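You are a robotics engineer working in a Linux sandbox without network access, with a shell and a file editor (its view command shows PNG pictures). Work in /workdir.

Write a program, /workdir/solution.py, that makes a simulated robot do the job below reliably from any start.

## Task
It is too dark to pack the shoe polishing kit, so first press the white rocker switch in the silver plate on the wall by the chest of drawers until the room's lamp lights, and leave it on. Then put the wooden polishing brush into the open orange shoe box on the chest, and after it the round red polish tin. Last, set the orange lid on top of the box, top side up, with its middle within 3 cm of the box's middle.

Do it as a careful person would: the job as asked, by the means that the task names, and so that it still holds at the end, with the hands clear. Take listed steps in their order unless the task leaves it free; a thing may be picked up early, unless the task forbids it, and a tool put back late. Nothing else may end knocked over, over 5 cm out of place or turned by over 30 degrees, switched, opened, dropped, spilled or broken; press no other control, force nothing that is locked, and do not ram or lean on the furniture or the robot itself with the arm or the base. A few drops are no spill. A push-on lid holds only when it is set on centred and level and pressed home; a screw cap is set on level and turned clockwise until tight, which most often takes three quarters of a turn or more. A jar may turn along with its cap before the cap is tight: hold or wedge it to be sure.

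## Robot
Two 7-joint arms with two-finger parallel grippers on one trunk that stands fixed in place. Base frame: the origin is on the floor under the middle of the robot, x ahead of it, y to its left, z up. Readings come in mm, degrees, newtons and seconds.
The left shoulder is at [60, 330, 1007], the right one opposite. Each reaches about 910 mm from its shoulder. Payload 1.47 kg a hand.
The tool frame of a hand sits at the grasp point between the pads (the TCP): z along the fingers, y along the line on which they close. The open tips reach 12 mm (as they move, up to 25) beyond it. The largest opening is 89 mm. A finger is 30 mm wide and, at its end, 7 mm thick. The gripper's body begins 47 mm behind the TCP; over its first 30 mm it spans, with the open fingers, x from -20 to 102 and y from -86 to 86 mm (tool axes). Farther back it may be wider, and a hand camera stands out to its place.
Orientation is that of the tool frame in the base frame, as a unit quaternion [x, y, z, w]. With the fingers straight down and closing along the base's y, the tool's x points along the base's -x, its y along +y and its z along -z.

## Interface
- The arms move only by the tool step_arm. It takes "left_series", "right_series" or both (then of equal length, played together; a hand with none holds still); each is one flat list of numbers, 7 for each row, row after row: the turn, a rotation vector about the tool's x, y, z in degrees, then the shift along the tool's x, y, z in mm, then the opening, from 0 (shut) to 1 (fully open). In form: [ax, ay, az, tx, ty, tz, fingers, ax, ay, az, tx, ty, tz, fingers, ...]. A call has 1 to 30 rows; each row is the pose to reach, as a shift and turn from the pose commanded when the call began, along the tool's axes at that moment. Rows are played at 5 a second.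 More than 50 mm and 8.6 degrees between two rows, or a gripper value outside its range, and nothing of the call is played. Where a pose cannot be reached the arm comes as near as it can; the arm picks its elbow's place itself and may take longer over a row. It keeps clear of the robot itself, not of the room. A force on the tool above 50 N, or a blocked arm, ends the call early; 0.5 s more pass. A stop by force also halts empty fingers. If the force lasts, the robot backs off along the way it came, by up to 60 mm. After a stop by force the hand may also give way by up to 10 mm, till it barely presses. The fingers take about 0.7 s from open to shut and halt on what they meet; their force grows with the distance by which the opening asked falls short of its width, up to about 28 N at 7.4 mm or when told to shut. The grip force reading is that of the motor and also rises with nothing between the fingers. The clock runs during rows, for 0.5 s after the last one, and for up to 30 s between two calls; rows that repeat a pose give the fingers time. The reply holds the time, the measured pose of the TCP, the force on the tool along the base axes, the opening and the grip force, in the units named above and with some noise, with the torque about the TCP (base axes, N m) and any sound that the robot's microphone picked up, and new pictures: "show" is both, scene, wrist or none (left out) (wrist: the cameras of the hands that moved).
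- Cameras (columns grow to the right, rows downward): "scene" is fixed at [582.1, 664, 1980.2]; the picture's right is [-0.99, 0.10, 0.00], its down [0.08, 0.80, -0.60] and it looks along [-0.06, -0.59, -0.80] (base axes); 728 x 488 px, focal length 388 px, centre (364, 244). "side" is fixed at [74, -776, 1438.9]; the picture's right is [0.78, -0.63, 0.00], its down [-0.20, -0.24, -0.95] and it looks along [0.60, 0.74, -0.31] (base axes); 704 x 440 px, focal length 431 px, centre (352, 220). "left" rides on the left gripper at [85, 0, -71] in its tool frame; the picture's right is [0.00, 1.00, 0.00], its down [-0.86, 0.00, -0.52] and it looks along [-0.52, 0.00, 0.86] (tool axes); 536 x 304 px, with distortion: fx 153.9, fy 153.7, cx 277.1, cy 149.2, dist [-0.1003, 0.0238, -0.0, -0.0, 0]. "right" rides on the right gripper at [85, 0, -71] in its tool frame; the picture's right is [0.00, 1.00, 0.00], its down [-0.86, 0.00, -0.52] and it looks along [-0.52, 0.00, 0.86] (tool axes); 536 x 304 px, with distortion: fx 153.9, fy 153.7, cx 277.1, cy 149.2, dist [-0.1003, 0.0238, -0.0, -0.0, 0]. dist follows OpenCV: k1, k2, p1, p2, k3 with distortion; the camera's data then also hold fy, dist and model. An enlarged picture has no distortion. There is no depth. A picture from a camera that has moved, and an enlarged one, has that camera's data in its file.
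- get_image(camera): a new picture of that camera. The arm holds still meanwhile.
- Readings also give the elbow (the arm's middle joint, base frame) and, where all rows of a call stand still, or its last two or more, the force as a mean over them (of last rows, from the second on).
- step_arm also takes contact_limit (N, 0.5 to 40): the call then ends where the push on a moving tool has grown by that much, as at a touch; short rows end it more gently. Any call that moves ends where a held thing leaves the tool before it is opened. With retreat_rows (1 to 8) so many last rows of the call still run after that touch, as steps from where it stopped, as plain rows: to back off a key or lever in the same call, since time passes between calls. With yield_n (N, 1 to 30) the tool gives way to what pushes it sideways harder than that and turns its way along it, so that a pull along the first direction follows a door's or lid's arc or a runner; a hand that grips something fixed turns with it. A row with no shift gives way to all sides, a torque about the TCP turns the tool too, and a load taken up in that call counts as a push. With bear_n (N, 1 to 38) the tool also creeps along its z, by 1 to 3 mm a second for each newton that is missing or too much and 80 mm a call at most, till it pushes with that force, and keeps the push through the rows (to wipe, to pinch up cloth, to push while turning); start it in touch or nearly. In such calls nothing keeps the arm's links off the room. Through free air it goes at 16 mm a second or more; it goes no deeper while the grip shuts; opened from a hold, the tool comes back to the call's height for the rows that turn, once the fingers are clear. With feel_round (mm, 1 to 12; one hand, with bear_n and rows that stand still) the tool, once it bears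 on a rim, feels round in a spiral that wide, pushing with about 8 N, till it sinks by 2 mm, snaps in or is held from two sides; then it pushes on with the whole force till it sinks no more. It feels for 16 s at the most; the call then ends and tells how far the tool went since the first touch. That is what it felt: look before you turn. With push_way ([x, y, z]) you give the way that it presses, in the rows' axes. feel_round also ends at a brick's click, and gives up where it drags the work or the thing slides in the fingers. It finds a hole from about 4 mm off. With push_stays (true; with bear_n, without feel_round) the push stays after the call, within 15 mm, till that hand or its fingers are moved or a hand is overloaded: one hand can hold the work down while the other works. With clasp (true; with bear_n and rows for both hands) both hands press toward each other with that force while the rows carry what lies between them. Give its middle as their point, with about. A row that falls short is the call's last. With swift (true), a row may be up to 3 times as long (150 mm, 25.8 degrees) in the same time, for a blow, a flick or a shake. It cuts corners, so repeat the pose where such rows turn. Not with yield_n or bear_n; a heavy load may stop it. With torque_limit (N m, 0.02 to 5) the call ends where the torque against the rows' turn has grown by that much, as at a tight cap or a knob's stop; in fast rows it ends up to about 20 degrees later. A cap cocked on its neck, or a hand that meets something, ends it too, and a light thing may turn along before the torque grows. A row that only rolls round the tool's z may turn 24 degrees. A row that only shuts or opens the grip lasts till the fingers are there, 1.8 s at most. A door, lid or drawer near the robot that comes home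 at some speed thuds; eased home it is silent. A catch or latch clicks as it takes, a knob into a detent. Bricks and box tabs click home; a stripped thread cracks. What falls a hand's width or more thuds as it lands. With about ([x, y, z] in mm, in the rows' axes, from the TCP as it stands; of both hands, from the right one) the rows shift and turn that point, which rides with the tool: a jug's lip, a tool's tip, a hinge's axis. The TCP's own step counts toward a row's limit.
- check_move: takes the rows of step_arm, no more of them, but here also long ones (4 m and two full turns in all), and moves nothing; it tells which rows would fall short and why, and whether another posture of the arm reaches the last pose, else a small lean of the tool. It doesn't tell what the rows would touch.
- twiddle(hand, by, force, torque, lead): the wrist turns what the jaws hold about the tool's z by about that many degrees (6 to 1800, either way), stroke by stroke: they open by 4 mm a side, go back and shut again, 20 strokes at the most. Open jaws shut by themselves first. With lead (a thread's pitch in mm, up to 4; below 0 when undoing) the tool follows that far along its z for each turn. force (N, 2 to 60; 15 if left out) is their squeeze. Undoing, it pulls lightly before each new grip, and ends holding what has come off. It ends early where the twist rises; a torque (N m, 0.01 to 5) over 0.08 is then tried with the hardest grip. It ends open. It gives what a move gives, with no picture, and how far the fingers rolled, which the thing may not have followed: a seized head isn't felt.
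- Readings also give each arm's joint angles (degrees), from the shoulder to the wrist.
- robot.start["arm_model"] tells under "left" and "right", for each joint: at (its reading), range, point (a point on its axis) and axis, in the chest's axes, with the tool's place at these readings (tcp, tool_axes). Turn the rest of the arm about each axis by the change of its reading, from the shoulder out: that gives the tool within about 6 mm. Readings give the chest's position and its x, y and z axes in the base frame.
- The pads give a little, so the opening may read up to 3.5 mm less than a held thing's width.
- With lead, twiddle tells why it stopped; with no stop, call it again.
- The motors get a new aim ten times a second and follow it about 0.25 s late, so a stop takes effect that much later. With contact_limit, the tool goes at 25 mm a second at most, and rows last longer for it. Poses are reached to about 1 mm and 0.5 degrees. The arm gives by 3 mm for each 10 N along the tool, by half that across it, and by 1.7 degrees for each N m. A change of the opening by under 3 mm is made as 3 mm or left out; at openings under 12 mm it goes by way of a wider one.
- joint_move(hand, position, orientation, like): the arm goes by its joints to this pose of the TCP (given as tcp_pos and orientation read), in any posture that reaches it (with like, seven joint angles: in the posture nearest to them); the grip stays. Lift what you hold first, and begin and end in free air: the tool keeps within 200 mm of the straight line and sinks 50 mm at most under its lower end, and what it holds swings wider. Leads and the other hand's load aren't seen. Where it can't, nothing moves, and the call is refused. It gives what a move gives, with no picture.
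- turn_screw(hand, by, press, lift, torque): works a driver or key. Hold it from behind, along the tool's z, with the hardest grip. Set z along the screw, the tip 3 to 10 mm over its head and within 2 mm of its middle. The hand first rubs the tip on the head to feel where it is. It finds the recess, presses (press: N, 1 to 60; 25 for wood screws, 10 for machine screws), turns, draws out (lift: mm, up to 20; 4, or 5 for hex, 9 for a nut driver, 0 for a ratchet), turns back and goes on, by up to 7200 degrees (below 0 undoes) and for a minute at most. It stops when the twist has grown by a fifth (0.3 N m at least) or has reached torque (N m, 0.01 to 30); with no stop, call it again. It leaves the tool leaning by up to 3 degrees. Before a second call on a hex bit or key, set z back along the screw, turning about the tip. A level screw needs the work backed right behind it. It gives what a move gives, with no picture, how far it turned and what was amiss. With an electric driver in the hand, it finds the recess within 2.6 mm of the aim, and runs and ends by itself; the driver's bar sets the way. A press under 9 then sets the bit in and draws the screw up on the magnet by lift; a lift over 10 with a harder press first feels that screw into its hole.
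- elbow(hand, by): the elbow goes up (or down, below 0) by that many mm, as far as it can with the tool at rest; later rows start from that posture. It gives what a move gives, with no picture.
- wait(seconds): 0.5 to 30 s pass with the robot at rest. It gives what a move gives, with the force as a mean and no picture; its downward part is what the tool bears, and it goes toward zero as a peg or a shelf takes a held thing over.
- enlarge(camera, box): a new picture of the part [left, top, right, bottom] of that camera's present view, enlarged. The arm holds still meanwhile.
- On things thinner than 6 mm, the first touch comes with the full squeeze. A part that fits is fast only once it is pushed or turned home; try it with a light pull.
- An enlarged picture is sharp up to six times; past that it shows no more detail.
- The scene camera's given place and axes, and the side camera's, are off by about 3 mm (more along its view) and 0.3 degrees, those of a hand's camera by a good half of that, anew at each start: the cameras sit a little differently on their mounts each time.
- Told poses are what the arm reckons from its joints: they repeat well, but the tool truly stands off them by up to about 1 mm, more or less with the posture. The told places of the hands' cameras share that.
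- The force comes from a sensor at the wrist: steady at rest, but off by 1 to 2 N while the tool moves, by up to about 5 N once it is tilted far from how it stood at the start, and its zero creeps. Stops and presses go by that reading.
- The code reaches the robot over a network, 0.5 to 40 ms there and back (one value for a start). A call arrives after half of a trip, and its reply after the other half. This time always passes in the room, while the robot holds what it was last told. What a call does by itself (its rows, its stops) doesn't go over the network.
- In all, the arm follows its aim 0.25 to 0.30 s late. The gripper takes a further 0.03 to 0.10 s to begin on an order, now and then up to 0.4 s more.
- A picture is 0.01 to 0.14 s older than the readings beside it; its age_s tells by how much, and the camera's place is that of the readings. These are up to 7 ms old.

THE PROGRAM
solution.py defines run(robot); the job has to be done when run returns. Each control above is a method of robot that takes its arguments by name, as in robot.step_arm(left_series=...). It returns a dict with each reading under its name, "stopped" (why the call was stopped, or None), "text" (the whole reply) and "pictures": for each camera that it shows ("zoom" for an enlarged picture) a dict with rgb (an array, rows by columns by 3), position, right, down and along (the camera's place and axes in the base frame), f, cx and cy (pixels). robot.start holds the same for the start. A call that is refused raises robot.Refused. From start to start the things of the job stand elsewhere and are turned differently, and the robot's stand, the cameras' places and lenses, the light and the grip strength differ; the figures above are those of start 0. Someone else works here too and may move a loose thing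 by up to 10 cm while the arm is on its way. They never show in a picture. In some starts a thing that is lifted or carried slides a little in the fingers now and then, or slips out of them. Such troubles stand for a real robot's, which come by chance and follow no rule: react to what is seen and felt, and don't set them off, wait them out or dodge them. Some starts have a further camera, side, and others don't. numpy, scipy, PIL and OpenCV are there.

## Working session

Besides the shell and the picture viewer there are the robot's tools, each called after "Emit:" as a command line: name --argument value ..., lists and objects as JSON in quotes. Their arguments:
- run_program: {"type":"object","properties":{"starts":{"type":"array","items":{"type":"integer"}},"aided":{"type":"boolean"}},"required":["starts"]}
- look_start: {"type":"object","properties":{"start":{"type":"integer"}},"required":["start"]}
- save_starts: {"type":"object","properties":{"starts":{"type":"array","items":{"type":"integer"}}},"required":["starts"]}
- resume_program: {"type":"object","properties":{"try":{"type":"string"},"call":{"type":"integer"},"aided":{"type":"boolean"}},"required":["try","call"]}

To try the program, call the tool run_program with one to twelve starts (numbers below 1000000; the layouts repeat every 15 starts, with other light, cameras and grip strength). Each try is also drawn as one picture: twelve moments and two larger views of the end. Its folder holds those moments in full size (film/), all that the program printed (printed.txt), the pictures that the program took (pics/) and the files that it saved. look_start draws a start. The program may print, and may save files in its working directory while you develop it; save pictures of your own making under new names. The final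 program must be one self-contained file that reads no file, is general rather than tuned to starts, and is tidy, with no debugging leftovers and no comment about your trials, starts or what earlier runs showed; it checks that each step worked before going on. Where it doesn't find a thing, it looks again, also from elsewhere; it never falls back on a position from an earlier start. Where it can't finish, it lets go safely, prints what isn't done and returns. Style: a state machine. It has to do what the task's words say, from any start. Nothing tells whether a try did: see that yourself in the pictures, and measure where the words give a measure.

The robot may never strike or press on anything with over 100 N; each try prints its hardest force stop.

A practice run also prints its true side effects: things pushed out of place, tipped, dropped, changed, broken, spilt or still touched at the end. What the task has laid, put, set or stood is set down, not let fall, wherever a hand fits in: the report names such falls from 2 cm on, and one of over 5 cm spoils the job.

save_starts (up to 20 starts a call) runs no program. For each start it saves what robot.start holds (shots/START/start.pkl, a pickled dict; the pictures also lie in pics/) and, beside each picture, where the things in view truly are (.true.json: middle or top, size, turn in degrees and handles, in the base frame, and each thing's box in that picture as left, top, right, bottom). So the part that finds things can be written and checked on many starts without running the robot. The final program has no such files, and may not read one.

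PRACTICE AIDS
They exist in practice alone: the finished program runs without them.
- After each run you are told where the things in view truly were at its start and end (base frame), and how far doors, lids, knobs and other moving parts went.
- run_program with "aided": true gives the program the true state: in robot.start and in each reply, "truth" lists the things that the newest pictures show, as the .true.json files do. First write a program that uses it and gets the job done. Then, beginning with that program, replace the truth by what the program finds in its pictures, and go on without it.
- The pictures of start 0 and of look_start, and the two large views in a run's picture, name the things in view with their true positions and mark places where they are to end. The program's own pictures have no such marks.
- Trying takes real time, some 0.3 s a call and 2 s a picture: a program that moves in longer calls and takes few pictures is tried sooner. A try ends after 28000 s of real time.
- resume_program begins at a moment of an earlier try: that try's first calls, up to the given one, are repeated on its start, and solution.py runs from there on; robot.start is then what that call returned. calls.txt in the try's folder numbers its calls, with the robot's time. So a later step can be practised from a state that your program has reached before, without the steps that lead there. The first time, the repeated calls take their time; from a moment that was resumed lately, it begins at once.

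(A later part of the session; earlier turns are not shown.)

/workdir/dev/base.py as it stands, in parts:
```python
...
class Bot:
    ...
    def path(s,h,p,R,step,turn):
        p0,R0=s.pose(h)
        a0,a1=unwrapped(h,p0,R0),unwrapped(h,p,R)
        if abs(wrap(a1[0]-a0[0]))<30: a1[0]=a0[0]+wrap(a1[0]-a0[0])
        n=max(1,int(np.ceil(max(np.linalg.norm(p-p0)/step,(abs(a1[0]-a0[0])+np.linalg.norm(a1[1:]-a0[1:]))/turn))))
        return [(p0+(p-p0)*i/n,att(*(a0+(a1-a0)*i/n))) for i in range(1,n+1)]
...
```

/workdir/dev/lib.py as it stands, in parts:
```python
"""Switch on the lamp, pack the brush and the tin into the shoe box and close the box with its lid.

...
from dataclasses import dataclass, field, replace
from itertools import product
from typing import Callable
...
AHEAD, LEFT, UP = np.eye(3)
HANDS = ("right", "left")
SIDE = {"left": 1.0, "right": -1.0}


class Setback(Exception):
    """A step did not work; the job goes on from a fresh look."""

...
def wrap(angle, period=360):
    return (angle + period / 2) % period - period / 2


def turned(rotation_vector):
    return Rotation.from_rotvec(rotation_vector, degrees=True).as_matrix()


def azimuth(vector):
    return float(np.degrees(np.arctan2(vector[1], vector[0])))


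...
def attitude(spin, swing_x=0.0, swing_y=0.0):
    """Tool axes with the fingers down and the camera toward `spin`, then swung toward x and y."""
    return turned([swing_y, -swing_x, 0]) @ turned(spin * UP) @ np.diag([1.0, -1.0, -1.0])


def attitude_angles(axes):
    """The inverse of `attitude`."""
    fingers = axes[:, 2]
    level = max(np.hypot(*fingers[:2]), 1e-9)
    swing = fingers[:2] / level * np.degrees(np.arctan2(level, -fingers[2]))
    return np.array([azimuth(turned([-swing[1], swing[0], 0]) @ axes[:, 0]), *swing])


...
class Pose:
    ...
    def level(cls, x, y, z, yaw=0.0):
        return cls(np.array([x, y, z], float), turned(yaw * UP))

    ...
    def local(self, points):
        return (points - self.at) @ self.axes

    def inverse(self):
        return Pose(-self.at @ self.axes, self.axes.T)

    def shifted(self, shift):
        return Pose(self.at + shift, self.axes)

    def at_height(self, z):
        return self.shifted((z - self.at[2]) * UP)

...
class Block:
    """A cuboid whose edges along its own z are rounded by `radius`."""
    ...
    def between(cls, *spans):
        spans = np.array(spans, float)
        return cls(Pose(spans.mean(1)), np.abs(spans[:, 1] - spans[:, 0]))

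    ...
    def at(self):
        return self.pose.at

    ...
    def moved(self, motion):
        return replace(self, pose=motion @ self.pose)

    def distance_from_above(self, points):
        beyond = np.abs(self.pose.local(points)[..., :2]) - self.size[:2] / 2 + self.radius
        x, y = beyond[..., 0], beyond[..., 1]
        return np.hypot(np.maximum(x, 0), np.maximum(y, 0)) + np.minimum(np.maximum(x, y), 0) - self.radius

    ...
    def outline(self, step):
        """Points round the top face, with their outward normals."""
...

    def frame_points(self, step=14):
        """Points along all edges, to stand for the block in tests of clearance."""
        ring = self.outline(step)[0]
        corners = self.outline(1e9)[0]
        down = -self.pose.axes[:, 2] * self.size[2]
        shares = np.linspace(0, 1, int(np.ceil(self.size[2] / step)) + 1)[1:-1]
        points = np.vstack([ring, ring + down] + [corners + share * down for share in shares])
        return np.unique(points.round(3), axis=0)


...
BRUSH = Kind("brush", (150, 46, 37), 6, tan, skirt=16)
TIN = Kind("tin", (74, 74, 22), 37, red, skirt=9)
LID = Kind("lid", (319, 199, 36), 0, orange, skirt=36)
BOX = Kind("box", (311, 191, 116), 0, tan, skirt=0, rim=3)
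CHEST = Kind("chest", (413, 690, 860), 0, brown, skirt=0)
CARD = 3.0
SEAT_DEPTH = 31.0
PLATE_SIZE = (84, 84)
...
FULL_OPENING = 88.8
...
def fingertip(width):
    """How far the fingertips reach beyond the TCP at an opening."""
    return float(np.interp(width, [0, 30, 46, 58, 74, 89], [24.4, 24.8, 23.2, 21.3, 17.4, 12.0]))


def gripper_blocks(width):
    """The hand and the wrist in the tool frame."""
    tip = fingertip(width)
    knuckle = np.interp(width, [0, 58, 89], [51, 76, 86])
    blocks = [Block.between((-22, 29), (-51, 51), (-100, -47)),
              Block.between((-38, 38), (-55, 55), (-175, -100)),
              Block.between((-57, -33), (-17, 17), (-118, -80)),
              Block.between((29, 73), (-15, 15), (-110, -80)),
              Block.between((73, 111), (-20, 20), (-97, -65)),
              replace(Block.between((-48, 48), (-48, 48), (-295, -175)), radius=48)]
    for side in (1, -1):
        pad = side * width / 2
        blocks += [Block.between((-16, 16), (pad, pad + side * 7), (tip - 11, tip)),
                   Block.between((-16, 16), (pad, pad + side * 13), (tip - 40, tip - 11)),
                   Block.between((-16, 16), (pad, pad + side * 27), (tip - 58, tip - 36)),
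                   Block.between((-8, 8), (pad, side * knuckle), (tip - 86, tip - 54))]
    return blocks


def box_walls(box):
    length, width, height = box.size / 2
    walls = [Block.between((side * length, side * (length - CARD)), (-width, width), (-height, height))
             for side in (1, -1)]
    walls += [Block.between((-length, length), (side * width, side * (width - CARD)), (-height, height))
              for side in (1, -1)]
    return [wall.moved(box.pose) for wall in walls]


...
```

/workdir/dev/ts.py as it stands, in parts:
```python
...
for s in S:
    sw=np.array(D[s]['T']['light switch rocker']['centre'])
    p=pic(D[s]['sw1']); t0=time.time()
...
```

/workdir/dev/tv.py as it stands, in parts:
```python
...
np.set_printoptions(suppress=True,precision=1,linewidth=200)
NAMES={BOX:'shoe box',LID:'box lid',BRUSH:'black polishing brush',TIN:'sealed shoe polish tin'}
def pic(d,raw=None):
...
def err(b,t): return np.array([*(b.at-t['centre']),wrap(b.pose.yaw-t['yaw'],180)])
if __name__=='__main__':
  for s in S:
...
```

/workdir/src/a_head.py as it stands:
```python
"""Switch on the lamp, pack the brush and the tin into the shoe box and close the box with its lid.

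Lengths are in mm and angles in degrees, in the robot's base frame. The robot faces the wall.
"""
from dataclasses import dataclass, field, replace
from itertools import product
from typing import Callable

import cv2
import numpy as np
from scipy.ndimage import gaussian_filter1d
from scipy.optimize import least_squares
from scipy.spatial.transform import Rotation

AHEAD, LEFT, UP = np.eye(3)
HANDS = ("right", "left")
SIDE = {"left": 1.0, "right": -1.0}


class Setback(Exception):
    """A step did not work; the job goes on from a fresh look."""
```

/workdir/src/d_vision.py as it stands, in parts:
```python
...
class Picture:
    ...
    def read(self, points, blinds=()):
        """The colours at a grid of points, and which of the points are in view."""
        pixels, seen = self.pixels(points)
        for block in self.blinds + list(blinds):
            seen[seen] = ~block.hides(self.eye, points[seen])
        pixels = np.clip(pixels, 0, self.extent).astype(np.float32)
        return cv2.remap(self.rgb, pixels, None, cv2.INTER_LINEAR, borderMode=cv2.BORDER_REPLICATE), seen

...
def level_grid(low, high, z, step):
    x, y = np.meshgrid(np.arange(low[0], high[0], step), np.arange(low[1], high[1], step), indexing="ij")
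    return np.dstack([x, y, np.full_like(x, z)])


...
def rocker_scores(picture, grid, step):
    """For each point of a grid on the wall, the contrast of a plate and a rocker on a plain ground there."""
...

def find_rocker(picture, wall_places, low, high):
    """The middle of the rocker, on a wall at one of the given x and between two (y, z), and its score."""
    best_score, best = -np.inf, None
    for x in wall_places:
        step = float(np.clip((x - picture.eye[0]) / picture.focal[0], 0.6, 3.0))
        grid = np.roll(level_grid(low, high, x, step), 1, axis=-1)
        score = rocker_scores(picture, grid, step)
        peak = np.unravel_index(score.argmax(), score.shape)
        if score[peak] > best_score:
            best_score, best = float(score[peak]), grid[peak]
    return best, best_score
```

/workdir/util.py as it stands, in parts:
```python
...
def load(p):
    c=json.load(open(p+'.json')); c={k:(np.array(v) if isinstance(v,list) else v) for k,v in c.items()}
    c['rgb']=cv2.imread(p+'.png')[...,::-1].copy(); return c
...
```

```bash
cd /workdir/src; python - <<'E'
s=open('d_vision.py').read()
a=s.index('def find_rocker')
s=s[:a]+'''def find_rocker(pictures, windows):
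    """The rocker's middle and its score. Each window is the wall's x with the least and the greatest (y, z)."""
    best_score, best = -np.inf, None
    for x, low, high in windows:
        step = float(np.clip(min((x - picture.eye[0]) / picture.focal[0] for picture in pictures), 0.7, 3.0))
        grid = np.roll(level_grid(low, high, x, step), 1, axis=-1)
        score = np.mean([rocker_scores(picture, grid, step) for picture in pictures], axis=0)
        peak = np.unravel_index(score.argmax(), score.shape)
        if score[peak] > best_score:
            best_score, best = float(score[peak]), grid[peak]
    return best, best_score


def windows_along(eye, point, shifts):
    """Small windows for `find_rocker` along a line of sight."""
    middles = [point + (point - eye) * shift / (point - eye)[0] for shift in shifts]
    return [(middle[0], middle[1:] - 95, middle[1:] + 95) for middle in middles]


'''
open('d_vision.py','w').write(s)
s=open('b_geo.py').read()
a=s.index('    def frame_points')
s=s[:a]+'''    def frame_points(self, step=25):
        """Points along all edges, to stand for the block in tests of clearance."""
        ring = self.outline(step)[0]
        corners = self.outline(max(self.size))[0] if self.radius == 0 else ring
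        down = -self.pose.axes[:, 2] * self.size[2]
        shares = np.linspace(0, 1, int(np.ceil(self.size[2] / step)) + 1)[1:-1]
        points = np.vstack([ring, ring + down] + [corners + share * down for share in shares])
        return np.unique(points.round(3), axis=0)


def clearances(points, shifts, blocks):
    """For each level shift of the points, their least distance from upright blocks, up to AMPLE_ROOM."""
    least = np.full(len(shifts), AMPLE_ROOM)
    spread = np.linalg.norm(shifts, axis=1).max()
    for block in blocks:
        near = points[(points[:, 2] < block.top + AMPLE_ROOM) & (block.distance(points) < spread + AMPLE_ROOM)]
        if len(near):
            least = np.minimum(least, block.distance(near + shifts[:, None]).min(1))
    return least


def clearance(points, blocks):
    return float(clearances(points, np.zeros((1, 3)), blocks)[0])


'''
open('b_geo.py','w').write(s)
s=open('a_head.py').read()
s=s.replace('SIDE = {"left": 1.0, "right": -1.0}\n','''SIDE = {"left": 1.0, "right": -1.0}
OTHER = {"left": "right", "right": "left"}
AMPLE_ROOM = 14.0
LEAST_ROOM = 4.0
''').replace('from itertools','from functools import lru_cache\nfrom itertools')
open('a_head.py','w').write(s)
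s=open('c_things.py').read()
a=s.index('def box_walls')
s=s[:a]+'''@lru_cache(maxsize=None)
def gripper_points(width):
    return np.vstack([block.frame_points() for block in gripper_blocks(width)])


def box_walls(box, thickness):
    """The box's four walls, as thick as wanted outward from their inner faces."""
    length, width = box.size[:2] / 2 - CARD
    height = box.size[2] / 2
    walls = []
    for side in (1, -1):
        walls += [Block.between((side * length, side * (length + thickness)),
                                (-width - thickness, width + thickness), (-height, height)),
                  Block.between((-length, length), (side * width, side * (width + thickness)), (-height, height))]
    return [wall.moved(box.pose) for wall in walls]


@dataclass
class Room:
    """What has been seen of the room so far."""
    wall: float = 5000.0
    things: dict = field(default_factory=dict)

    @property
    def table(self):
        return self.things[CHEST].top if CHEST in self.things else float(CHEST.size[2])

    def in_box(self, block):
        box = self.things[BOX]
        return box.distance_from_above(block.at) < 0 and block.bottom < box.top - 10

    def obstacles(self, without=(), from_inside=False):
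        """What a hand has to stay clear of. Work inside the box treats all beyond its walls as solid."""
        blocks = [Block.between((self.wall, self.wall + 500), (-2000, 2000), (0, 2500))]
        for kind, block in self.things.items():
            if kind is CHEST:
                end = block.at[1] + block.size[1] / 2
                blocks += [replace(block, pose=block.pose.shifted(-10 * UP)),
                           Block.between((self.wall - 100, self.wall), (end + 100, 2000), (0, block.top + 65))]
            elif kind is BOX and from_inside:
                blocks += box_walls(block, 80)
            elif kind not in without:
                blocks.append(block)
        return blocks


'''
open('c_things.py','w').write(s)
E
cat > e_plan.py <<'E'
# ---------------------------------------------------------------- planning

def shoulder(hand):
    return np.array([60.0, 330.0 * SIDE[hand], 1007.0])


def arm_azimuth(hand, pose):
    return azimuth(pose.place([0, 0, -247]) - shoulder(hand))


def twist(hand, pose):
    """About how far the last joint is turned from its middle."""
    return wrap(attitude_angles(pose.axes)[0] - arm_azimuth(hand, pose))


def ease(hand, pose):
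    """How well a pose suits an arm: 0 at best, and minus infinity out of its reach."""
    wrist = pose.place([0, 0, -247]) - shoulder(hand)
    across = np.linalg.norm(np.cross(wrist, pose.axes[:, 2]))
    stretch = np.hypot(wrist @ pose.axes[:, 2], across - 76)
    turn = abs(twist(hand, pose))
    if not 215 < stretch < 636 or turn > 155:
        return -np.inf
    return -0.1 * (max(0, stretch - 600) + max(0, 260 - stretch) + max(0, turn - 110)) - 0.01 * turn


@dataclass(frozen=True)
class Plan:
    """A pose for one hand with the opening that goes with it, and the pose from which it is approached."""
    hand: str
    pose: Pose
    approach: Pose
    width: float
    merit: float


def best_first(plans):
    return sorted((plan for plan in plans if np.isfinite(plan.merit)), key=lambda plan: -plan.merit)


def over_rim(room, pose, bottom):
    """The pose raised until what has its foot at `bottom` passes over the box."""
    return pose.shifted((room.things[BOX].top + 25 - bottom) * UP)


def grasps(room, kind):
    """Ways to take the brush or the tin from above, across its width."""
    thing = room.things[kind]
    obstacles = room.obstacles(without=[kind], from_inside=room.in_box(thing))
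    opening = min(thing.size[1] + 26, FULL_OPENING)
    pad = np.array([0, 0, fingertip(thing.size[1]) - 8])
    if kind is TIN:
        spins, slides, gap = range(0, 360, 15), [0], 4
    else:
        spins, slides, gap = (thing.pose.yaw, thing.pose.yaw + 180), [0, 15, -15, 30, -30], 8
    plans = []
    for spin, pitch, roll, slide in product(spins, range(-40, 41, 10), (0, 7, -7), slides):
        axes = attitude(spin) @ turned([roll, 0, 0]) @ turned([0, pitch, 0])
        height = thing.bottom + gap + np.abs(axes[2]) @ [16, thing.size[1] / 2 + 7, 8]
        pose = Pose(thing.pose.place([slide, 0, 0]) - axes @ pad, axes).at_height(height - axes[2] @ pad)
        approach = over_rim(room, pose, thing.bottom)
        comfort, hand = max((min(ease(hand, pose), ease(hand, approach)), hand) for hand in HANDS)
        if np.isfinite(comfort):
            free = clearance(pose.place(gripper_points(round(opening))), obstacles)
            if free >= LEAST_ROOM:
                merit = free + comfort - 0.08 * abs(pitch) - 0.4 * abs(roll) - 0.12 * abs(slide)
                plans.append(Plan(hand, pose, approach, opening, merit))
    return best_first(plans)


def berths(room, kind, hand, hold):
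    """Ways to stand a thing on the box's floor; `hold` is the tool's pose in the thing's frame."""
    box = room.things[BOX]
    obstacles = room.obstacles(without=[kind], from_inside=True)
    opening = min(kind.size[1] + 12, FULL_OPENING)
    thing = kind.block(0, 0, kind.size[2] / 2, 0)
    points = np.vstack([hold.place(gripper_points(round(opening))), thing.frame_points()])
    spots = level_grid((-110, -45), (111, 46), 0, 7.5).reshape(-1, 3)
    shifts = spots @ box.pose.axes.T
    leaves_room = 0.05 * np.abs(spots[:, 0]) if kind is BRUSH else 0
    plans = []
    for yaw in range(0, 360, 10):
        middle = Pose.level(*box.at[:2], box.bottom + CARD + kind.size[2] / 2, box.pose.yaw + yaw)
        if abs(twist(hand, middle @ hold)) > 165:
            continue
        free = clearances(middle.place(points), shifts, obstacles)
        worth = np.where(free >= LEAST_ROOM, free + leaves_room, -np.inf)
        for spot in np.argsort(-worth)[:min(12, np.isfinite(worth).sum())]:
            pose = (middle @ hold).shifted(shifts[spot])
            approach = over_rim(room, pose, box.bottom)
            plans.append(Plan(hand, pose, approach, opening,
                              worth[spot] + min(ease(hand, pose), ease(hand, approach))))
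    return best_first(plans)


def packing_plans(room, kind):
    """Grasps, ranked together with the best place in the box that each allows."""
    plans = []
    for grasp in grasps(room, kind)[:40]:
        places = berths(room, kind, grasp.hand, room.things[kind].pose.inverse() @ grasp.pose)
        if places:
            plans.append(replace(grasp, merit=grasp.merit + places[0].merit))
        if len(plans) >= 8:
            break
    return best_first(plans)


def back_off(pose, lid):
    """The pose drawn straight back until the fingers are off the lid."""
    tips = np.array([[16, 0, 25], [-16, 0, 25]])
    for distance in range(30, 200, 10):
        away = pose.shifted(-distance * pose.axes[:, 2])
        if lid.distance_from_above(away.place(tips)).min() > 15:
            break
    return away


def pinches(room):
    """Ways to take the lid by an end that has free air under it, with one finger above and one below."""
    lid = room.things[LID]
    obstacles = room.obstacles()
    pad = level_grid((-15, 0), (16, 25), 0, 5).reshape(-1, 3)[:, [0, 2, 1]]
    opening = 66
    plans = []
    for end, slant, aside, depth in product((1, -1), range(-60, 61, 10), range(-90, 91, 15), (-4, 2, 8, 14)):
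        direction = lid.pose.yaw + 90 + 90 * end + slant
        axes = turned((direction + 90) * UP) @ attitude(0, 0, -90)
        pose = Pose(lid.pose.place([end * (lid.size[0] / 2 - depth), aside, 0]) + 2 * UP, axes)
        cover = (lid.distance_from_above(pose.place(pad)) < 0).mean()
        approach = back_off(pose, lid)
        comfort = min(ease("left", pose), ease("left", approach))
        if cover >= 0.6 and np.isfinite(comfort):
            free = min(clearance(place.place(gripper_points(opening)), obstacles) for place in (pose, approach))
            if free >= LEAST_ROOM + 2:
                plans.append(Plan("left", pose, approach, opening, min(free, 11) + comfort + 12 * cover))
    return best_first(plans)


def rests(room, hold):
    """Ways to lay the pinched lid askew on the box's rim, from where two hands can take it over."""
    box = room.things[BOX]
    obstacles = room.obstacles(without=[LID, BOX])
    plans = []
    for skew, nearer, flip in product(range(25, 156, 5), (0, 15, 30, 45), (0, 180)):
        lid = LID.block(box.at[0] - nearer, box.at[1], box.top + LID.size[2], box.pose.yaw + skew + flip)
        pose = lid.pose @ hold
        comfort = min(ease("left", pose), ease("left", back_off(pose, lid)))
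        if np.isfinite(comfort) and room.wall - lid.at[0] > LID_SWEEP:
            free = min(clearance(place.place(gripper_points(66)), obstacles + [box])
                       for place in (pose, back_off(pose, lid)))
            if free >= LEAST_ROOM + 4:
                handover = max(clasp(box, lid)[1], -12)
                merit = free + comfort + handover - 0.1 * abs(wrap(skew, 180)) - 0.04 * nearer
                plans.append(Plan("left", pose, pose.shifted(22 * UP), 66, merit))
    return best_first(plans)


def lid_plans(room):
    """Pinches, ranked together with the best rest on the box that each allows."""
    plans, slants = [], set()
    for pinch in pinches(room):
        if round(pinch.pose.yaw) not in slants:
            slants.add(round(pinch.pose.yaw))
            places = rests(room, room.things[LID].pose.inverse() @ pinch.pose)
            if places:
                plans.append(replace(pinch, merit=pinch.merit + places[0].merit))
    return best_first(plans)


def clasp(box, lid):
    """The poses of both hands against the lid's long sides, and how well they suit the turn onto the box."""
    skew = wrap(lid.pose.yaw - box.pose.yaw, 180)
    askew = Pose.level(*lid.at, wrap(box.pose.yaw, 180) + skew)
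    square = Pose.level(*box.at[:2], lid.at[2], wrap(box.pose.yaw, 180))
    options = []
    for spin in (90, -90):
        holds = {hand: Pose(SIDE[hand] * (LID.size[1] / 2 + 16) * LEFT, attitude(spin)) for hand in HANDS}
        comfort = min(ease(hand, (frame @ holds[hand]).shifted(rise * UP))
                      for hand in HANDS for frame, rise in ((askew, 55), (square, 55), (square, -31)))
        options.append(({hand: askew @ holds[hand] for hand in HANDS}, comfort))
    return max(options, key=lambda option: option[1])


E
sed -i 's/^SEAT_DEPTH = 31.0/SEAT_DEPTH = 31.0\nLID_SWEEP = 202.0/' c_things.py
cat a_head.py b_geo.py c_things.py d_vision.py e_plan.py > ../dev/lib.py; cd ..
cat > dev/tp.py <<'E'
import sys,time,json,glob; sys.path.insert(0,'dev')
from lib import *
np.set_printoptions(suppress=True,precision=0,linewidth=200)
NAMES={BOX:'shoe box',LID:'box lid',BRUSH:'black polishing brush',TIN:'sealed shoe polish tin'}
def layout(i):
    th={}
    for f in glob.glob(f'/workdir/shots/{i}/pics/*.true.json'):
        for t in json.load(open(f))['things']: th[t['name']]=t
    sw=th['light switch rocker']['centre']; r=Room(sw[0]+13)
    r.things[CHEST]=CHEST.block(r.wall-15-206.5,sw[1]+425,860,0)
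    for k,n in NAMES.items(): r.things[k]=k.block(*th[n]['centre'][:2],860+k.size[2],wrap(th[n]['yaw'],180))
    return r
if __name__=='__main__':
  for i in range(15):
    r=layout(i); print('==',i)
    for k in (BRUSH,TIN):
        t0=time.time(); P=packing_plans(r,k); t1=time.time()
        if not P: print(k.name,'NONE',len(grasps(r,k))); continue
        g=P[0]; hold=r.things[k].pose.inverse()@g.pose; b=berths(r,k,g.hand,hold)[0]
        f1=clearance(g.pose.place(gripper_points(round(g.width))),r.obstacles([k]))
        r.things[k]=replace(r.things[k],pose=b.pose@hold.inverse())
        f2=clearance(b.pose.place(gripper_points(round(b.width))),r.obstacles([k],True))
        print(k.name,g.hand,g.pose.at,attitude_angles(g.pose.axes),'free %.0f'%f1,'->',r.things[BOX].pose.local(r.things[k].at)[:2],attitude_angles(b.pose.axes),'free %.0f merit %.1f %.1f'%(f2,g.merit,b.merit),'%.1fs'%(t1-t0))
    box=r.things[BOX]; gap=r.wall-box.outline(500)[0][:,0].max()
    if gap<24: r.things[BOX]=replace(box,pose=box.pose.shifted((gap-24)*AHEAD))
    t0=time.time(); P=lid_plans(r); t1=time.time()
    if not P: print('lid NONE',len(pinches(r))); continue
    g=P[0]; hold=r.things[LID].pose.inverse()@g.pose; b=rests(r,hold)[0]; L=replace(r.things[LID],pose=b.pose@hold.inverse())
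    print('lid gap %.0f'%gap,hold.at,'dir %.0f'%g.pose.yaw,'-> skew %.0f'%wrap(L.pose.yaw-box.pose.yaw,180),L.at-r.things[BOX].at,'clasp %.1f'%clasp(r.things[BOX],L)[1],round(clasp(r.things[BOX],L)[0]['left'].yaw),'merit %.1f %.1f'%(g.merit,b.merit),'%.1fs'%(t1-t0))
E
python dev/tp.py
```

```text
== 0
brush left [ 427. -156.  891.] [-34.   0.   0.] free 14 -> [-65.   8.] [-30.   0.   0.] free 14 merit 30.1 16.2 6.1s
tin right [ 661. -159.  886.] [30. 17. 10.] free 14 -> [55. 15.] [38. 16. 12.] free 14 merit 24.3 12.1 13.0s
lid gap 22 [-158.  -90.    2.] dir 60 -> skew 30 [-45.  -0.  76.] clasp -3.2 -60 merit 25.6 5.9 1.0s
== 1
brush right [ 437. -212.  891.] [-19.   0.   0.] free 14 -> [-65.  -8.] [43.  0.  0.] free 14 merit 29.9 16.2 5.2s
tin right [ 640. -211.  893.] [18. 40.  5.] free 14 -> [78. 37.] [66. 23. 33.] free 11 merit 19.0 11.0 4.9s
lid gap 59 [-158.  -30.    2.] dir 10 -> skew 50 [ 0.  0. 76.] clasp -1.1 -27 merit 29.9 7.6 1.6s
== 2
brush right [ 594. -116.  894.] [-82.   1. -10.] free 14 -> [-65.   0.] [40.  8.  6.] free 14 merit 28.4 16.2 7.5s
tin right [ 735. -100.  892.] [47. 26. 17.] free 14 -> [70. 15.] [36. 28. 12.] free 13 merit 19.9 11.8 5.3s
lid gap 12 [-158.    0.    2.] dir 40 -> skew 25 [-45.  -0.  76.] clasp -4.3 115 merit 17.6 -3.6 1.0s
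== 3
brush NONE 0
tin right [ 712. -121.  886.] [45. 14. 14.] free 14 -> [-28.  15.] [38. 16. 12.] free 14 merit 25.1 13.0 5.0s
lid gap 7 [-158.   45.    2.] dir 40 -> skew 25 [-45.   0.  76.] clasp -4.2 114 merit 22.0 0.8 1.1s
== 4
brush NONE 0
tin right [ 696. -157.  884.] [45.  7.  7.] free 14 -> [10.  0.] [40.  8.  6.] free 13 merit 25.8 13.0 4.7s
lid gap 108 [-158.  -90.    2.] dir 60 -> skew 25 [ 0. -0. 76.] clasp -2.4 -65 merit 28.7 8.9 1.5s
== 5
brush right [ 391. -196.  891.] [48.  0.  0.] free 14 -> [-65. -15.] [37.  0.  0.] free 14 merit 30.0 16.2 5.3s
tin right [ 536. -214.  881.] [15.  0.  0.] free 14 -> [55. -8.] [139.   0.   0.] free 13 merit 24.4 10.4 5.8s
lid gap 48 [-158.  -90.    2.] dir 60 -> skew 40 [ 0.  0. 76.] clasp -2.1 -53 merit 27.7 7.9 1.4s
== 6
brush right [ 499. -189.  891.] [-78.   0.   0.] free 14 -> [-65.  -8.] [40.  0.  0.] free 13 merit 29.3 16.2 5.0s
tin right [ 654. -166.  884.] [15. 10.  3.] free 14 -> [40.  0.] [-1. 10. -0.] free 7 merit 16.2 3.0 7.2s
lid gap 30 [-158.  -90.    2.] dir 60 -> skew 30 [-45.  -0.  76.] clasp -2.7 -60 merit 26.2 6.4 1.0s
== 7
brush right [ 461. -200.  891.] [22.  0.  0.] free 14 -> [-65. -15.] [40.  0.  0.] free 14 merit 30.2 16.2 5.1s
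tin right [ 636. -199.  881.] [0. 0. 0.] free 14 -> [ 48. -15.] [133.   0.   0.] free 13 merit 25.3 11.4 4.9s
lid gap 120 [-158.  -90.    2.] dir 60 -> skew 25 [ 0. -0. 76.] clasp -2.0 -65 merit 29.2 9.4 1.4s
== 8
brush right [ 448. -155.  891.] [28.  0.  0.] free 14 -> [-65. -15.] [40.  0.  0.] free 14 merit 30.2 16.2 4.3s
tin right [ 594. -102.  886.] [30. 17. 10.] free 14 -> [70. 15.] [37. 16. 12.] free 14 merit 25.3 13.0 5.3s
lid gap 122 [-158.  -90.    2.] dir 60 -> skew 25 [ 0. -0. 76.] clasp -2.5 -65 merit 28.6 8.8 1.5s
== 9
brush right [ 590. -121.  894.] [13. 10.  2.] free 14 -> [-65.   0.] [40.  8.  6.] free 14 merit 29.4 16.2 5.1s
tin right [735. -89. 892.] [47. 26. 17.] free 14 -> [78. 15.] [37. 28. 12.] free 14 merit 21.1 13.0 5.0s
lid gap 34 [-158.  -90.    2.] dir 60 -> skew 30 [-45.  -0.  76.] clasp -4.5 -60 merit 24.4 4.5 1.1s
== 10
brush right [453. -71. 894.] [42.  7.  7.] free 14 -> [-65.   0.] [40.  8.  6.] free 14 merit 29.3 16.2 5.3s
tin left [ 684. -110.  888.] [-30.  35. -20.] free 14 -> [ 25. -22.] [-28.  35. -19.] free 7 merit 17.6 6.8 4.6s
lid gap 8 [-158.  -90.    2.] dir 60 -> skew 30 [-45.  -0.  76.] clasp -3.7 120 merit 25.1 5.2 0.9s
== 11
brush left [ 404. -139.  891.] [-23.   0.   0.] free 14 -> [-65.   0.] [-30.   0.   0.] free 14 merit 29.9 16.2 5.3s
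tin right [545. -89. 887.] [45. 21. 21.] free 14 -> [32. 30.] [45. 21. 21.] free 13 merit 24.3 12.9 5.6s
lid gap 26 [-158.  -90.    2.] dir 60 -> skew 30 [-45.  -0.  76.] clasp -2.2 -60 merit 26.6 6.8 1.0s
== 12
brush right [ 422. -177.  891.] [49.  0.  0.] free 14 -> [-65. -15.] [40.  0.  0.] free 14 merit 30.0 16.2 4.9s
tin right [ 585. -211.  881.] [15.  0.  0.] free 14 -> [55.  0.] [146.   0.   0.] free 14 merit 25.9 11.9 5.5s
lid gap 96 [-158.  -60.    2.] dir 60 -> skew 30 [ 0. -0. 76.] clasp -2.1 -60 merit 28.5 8.7 1.6s
== 13
brush right [300.   4. 895.] [74.  6. 19.] free 14 -> [70. 15.] [40. 15. 13.] free 13 merit 28.6 16.5 5.7s
tin right [ 597. -161.  881.] [60.  0.  0.] free 14 -> [-50.  -8.] [39.  0.  0.] free 14 merit 26.5 13.0 5.9s
lid gap -0 [-158.  -90.    2.] dir 60 -> skew 35 [-30.   0.  76.] clasp -2.5 -55 merit 26.5 6.6 1.2s
== 14
brush right [ 419. -215.  891.] [5. 0. 0.] free 14 -> [-65. -15.] [29.  0.  0.] free 14 merit 30.0 16.1 4.7s
tin right [ 701. -179.  891.] [164.  21.   1.] free 13 -> [55. -8.] [136.  19.  -9.] free 13 merit 14.8 12.0 3.6s
lid gap 57 [-158.  -90.    2.] dir 60 -> skew 40 [ 0.  0. 76.] clasp -3.2 -61 merit 26.5 6.7 1.4s
```

```bash
cd /workdir/src; python - <<'E'
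s=open('c_things.py').read()
a=s.index('    knuckle = np.interp'); b=s.index('    blocks = [Block.between((-22')
s=s[:a]+'''    knuckle_out, knuckle_back = (np.interp(width, [0, 58, 89], run) for run in ([51, 76, 86], [-37, -53, -67]))
'''+s[b:]
s=s.replace('''                   Block.between((-8, 8), (pad, side * knuckle), (tip - 86, tip - 54))]''','''                   Block.between((-8, 8), (pad, pad + side * 34), (tip - 68, tip - 53)),
                   Block.between((-8, 8), (pad, side * knuckle_out), (knuckle_back - 12, knuckle_back + 7))]''')
open('c_things.py','w').write(s)
s=open('b_geo.py').read()
s=s.replace('def frame_points(self, step=25)','def frame_points(self, step=34)')
open('b_geo.py','w').write(s)
s=open('e_plan.py').read()
a=s.index('def grasps'); b=s.index('def berths')
s=s[:a]+'''def grasps(room, kind, hand, pitch):
    """Ways to take the brush or the tin across its width, with the tool pitched about its closing line."""
    thing = room.things[kind]
    obstacles = room.obstacles(without=[kind], from_inside=room.in_box(thing))
    pad = np.array([0, 0, fingertip(thing.size[1]) - 8])
    if kind is TIN:
        gap, choices = 4, product(range(0, 360, 15), (0, 7, -7), [0], [FULL_OPENING])
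    else:
        spins = (thing.pose.yaw, thing.pose.yaw + 180)
        gap, choices = 8, product(spins, range(-21, 22, 7), range(-30, 31, 15), (72, 62))
    plans = []
    for spin, roll, slide, opening in choices:
        axes = attitude(spin) @ turned([roll, 0, 0]) @ turned([0, pitch, 0])
        height = thing.bottom + gap + np.abs(axes[2]) @ [16, thing.size[1] / 2 + 7, 8]
        pose = Pose(thing.pose.place([slide, 0, 0]) - axes @ pad, axes).at_height(height - axes[2] @ pad)
        approach = over_rim(room, pose, thing.bottom)
        comfort = min(ease(hand, pose), ease(hand, approach))
        if np.isfinite(comfort):
            free = clearance(pose.place(gripper_points(opening)), obstacles)
            if free >= LEAST_ROOM:
                style = 0.2 * (opening - thing.size[1]) - 0.08 * abs(pitch) - 0.4 * abs(roll) - 0.12 * abs(slide)
                plans.append(Plan(hand, pose, approach, opening, free + comfort + style))
    return best_first(plans)


'''+s[b:]
s=s.replace('gripper_points(round(opening))','gripper_points(opening)').replace('(111, 46), 0, 7.5)','(111, 46), 0, 9)').replace('level_grid((-110, -45)','level_grid((-108, -45)')
a=s.index('def packing_plans'); b=s.index('def back_off')
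s=s[:a]+'''def packing_plans(room, kind, hand):
    """Grasps, ranked together with the best place in the box that each allows."""
    plans = []
    for pitch in range(-40, 41, 10):
        for grasp in grasps(room, kind, hand, pitch)[:1]:
            for berth in berths(room, kind, hand, room.things[kind].pose.inverse() @ grasp.pose)[:1]:
                plans.append(replace(grasp, merit=grasp.merit + berth.merit))
    return best_first(plans)


'''+s[b:]
open('e_plan.py','w').write(s)
E
cat a_head.py b_geo.py c_things.py d_vision.py e_plan.py > ../dev/lib.py; cd ..; sed -i "s/packing_plans(r,k)/packing_plans(r,k,'right')/; s/,len(grasps(r,k))//; s/'free %.0f'%f1/'free %.0f w %d'%(f1,g.width)/" dev/tp.py; python dev/tp.py | grep -v ^lid
```

```text
== 0
brush right [ 427. -156.  891.] [-34.   0.   0.] free 14 w 72 -> [-63.  -9.] [40.  0.  0.] free 14 merit 34.6 16.0 3.7s
tin right [ 659. -158.  887.] [15. 29.  8.] free 14 w 88 -> [72. 36.] [53. 18. 24.] free 12 merit 26.8 12.2 2.9s
== 1
brush right [ 437. -212.  891.] [-19.   0.   0.] free 14 w 72 -> [-63.  -9.] [43.  0.  0.] free 14 merit 35.0 16.1 3.2s
tin right [ 643. -208.  886.] [150.  17. -10.] free 13 w 88 -> [ 54. -18.] [158.  19.  -7.] free 13 merit 22.8 11.5 1.9s
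== 2
brush right [ 594. -116.  894.] [-82.   1. -10.] free 14 w 72 -> [-63.   0.] [40.  8.  6.] free 14 merit 33.5 16.1 3.7s
tin right [ 735. -100.  892.] [47. 26. 17.] free 14 w 88 -> [72. 18.] [36. 28. 12.] free 13 merit 22.8 11.6 1.8s
== 3
brush right [414.  67. 904.] [82. 24. 16.] free 13 w 72 -> [63.  9.] [53. 29.  2.] free 14 merit 19.7 15.6 3.2s
tin right [ 709. -120.  887.] [15. 29.  8.] free 14 w 88 -> [-54.  36.] [98. -4. 30.] free 14 merit 26.9 12.3 2.7s
== 4
brush right [512. -82. 904.] [ 8. 16. 24.] free 14 w 72 -> [63. 27.] [-4. 20. 20.] free 14 merit 23.0 15.7 2.3s
tin right [ 696. -157.  884.] [45.  7.  7.] free 14 w 88 -> [-63.   9.] [30.  9.  5.] free 12 merit 27.4 11.7 2.4s
== 5
brush right [ 391. -196.  891.] [48.  0.  0.] free 14 w 72 -> [-63.  -9.] [37.  0.  0.] free 14 merit 35.1 16.1 3.0s
tin right [ 533. -215.  886.] [15. 19.  5.] free 14 w 88 -> [72. 18.] [39. 16. 13.] free 14 merit 28.3 12.9 2.5s
== 6
brush right [ 499. -189.  891.] [-78.   0.   0.] free 14 w 72 -> [-63.  -9.] [40.  0.  0.] free 14 merit 34.3 16.1 3.1s
tin right [ 653. -167.  886.] [15. 19.  5.] free 14 w 88 -> [63. 18.] [39. 16. 13.] free 14 merit 27.4 12.0 2.5s
== 7
brush right [ 461. -200.  891.] [22.  0.  0.] free 14 w 72 -> [-63.  -9.] [40.  0.  0.] free 14 merit 35.3 16.1 2.8s
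tin right [ 633. -200.  886.] [15. 19.  5.] free 14 w 88 -> [63. 18.] [38. 16. 12.] free 14 merit 28.3 13.0 2.5s
== 8
brush right [ 448. -155.  891.] [28.  0.  0.] free 14 w 72 -> [-63.  -9.] [40.  0.  0.] free 14 merit 35.3 16.1 2.8s
tin right [ 594. -102.  886.] [30. 17. 10.] free 14 w 88 -> [72. 18.] [37. 16. 12.] free 13 merit 28.3 13.0 2.4s
== 9
brush right [ 590. -121.  894.] [13. 10.  2.] free 14 w 72 -> [-63.   0.] [40.  8.  6.] free 14 merit 34.5 16.1 2.2s
tin right [735. -89. 892.] [47. 26. 17.] free 14 w 88 -> [72. 18.] [37. 28. 12.] free 14 merit 24.1 13.0 1.5s
== 10
brush right [453. -71. 894.] [42.  7.  7.] free 14 w 72 -> [-63.   0.] [40.  8.  6.] free 14 merit 34.4 16.1 3.1s
tin right [ 685. -116.  892.] [47. 26. 17.] free 14 w 88 -> [81. 18.] [39. 28. 13.] free 14 merit 22.7 11.5 2.2s
== 11
brush right [ 404. -139.  891.] [-23.   0.   0.] free 14 w 72 -> [-63.  -9.] [40.  0.  0.] free 14 merit 34.8 16.1 3.1s
tin right [545. -89. 887.] [45. 21. 21.] free 14 w 88 -> [81. 36.] [55. 17. 25.] free 14 merit 27.1 12.8 2.3s
== 12
brush right [ 422. -177.  891.] [49.  0.  0.] free 14 w 72 -> [-63.  -9.] [40.  0.  0.] free 14 merit 35.1 16.1 2.9s
tin right [ 585. -211.  881.] [15.  0.  0.] free 14 w 88 -> [54.  0.] [146.   0.   0.] free 14 merit 28.8 11.9 2.5s
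== 13
brush right [300.   4. 895.] [74.  6. 19.] free 14 w 72 -> [63.  9.] [30. 17. 10.] free 14 merit 33.4 16.1 3.4s
tin right [ 597. -161.  881.] [60.  0.  0.] free 14 w 88 -> [-63.   0.] [29.  0.  0.] free 14 merit 29.4 12.8 2.8s
== 14
brush right [ 419. -215.  891.] [5. 0. 0.] free 14 w 72 -> [-63.  -9.] [29.  0.  0.] free 14 merit 35.1 16.0 2.3s
tin right [ 701. -179.  891.] [164.  21.   1.] free 13 w 88 -> [54. -9.] [136.  19.  -9.] free 13 merit 17.8 12.0 1.0s
```

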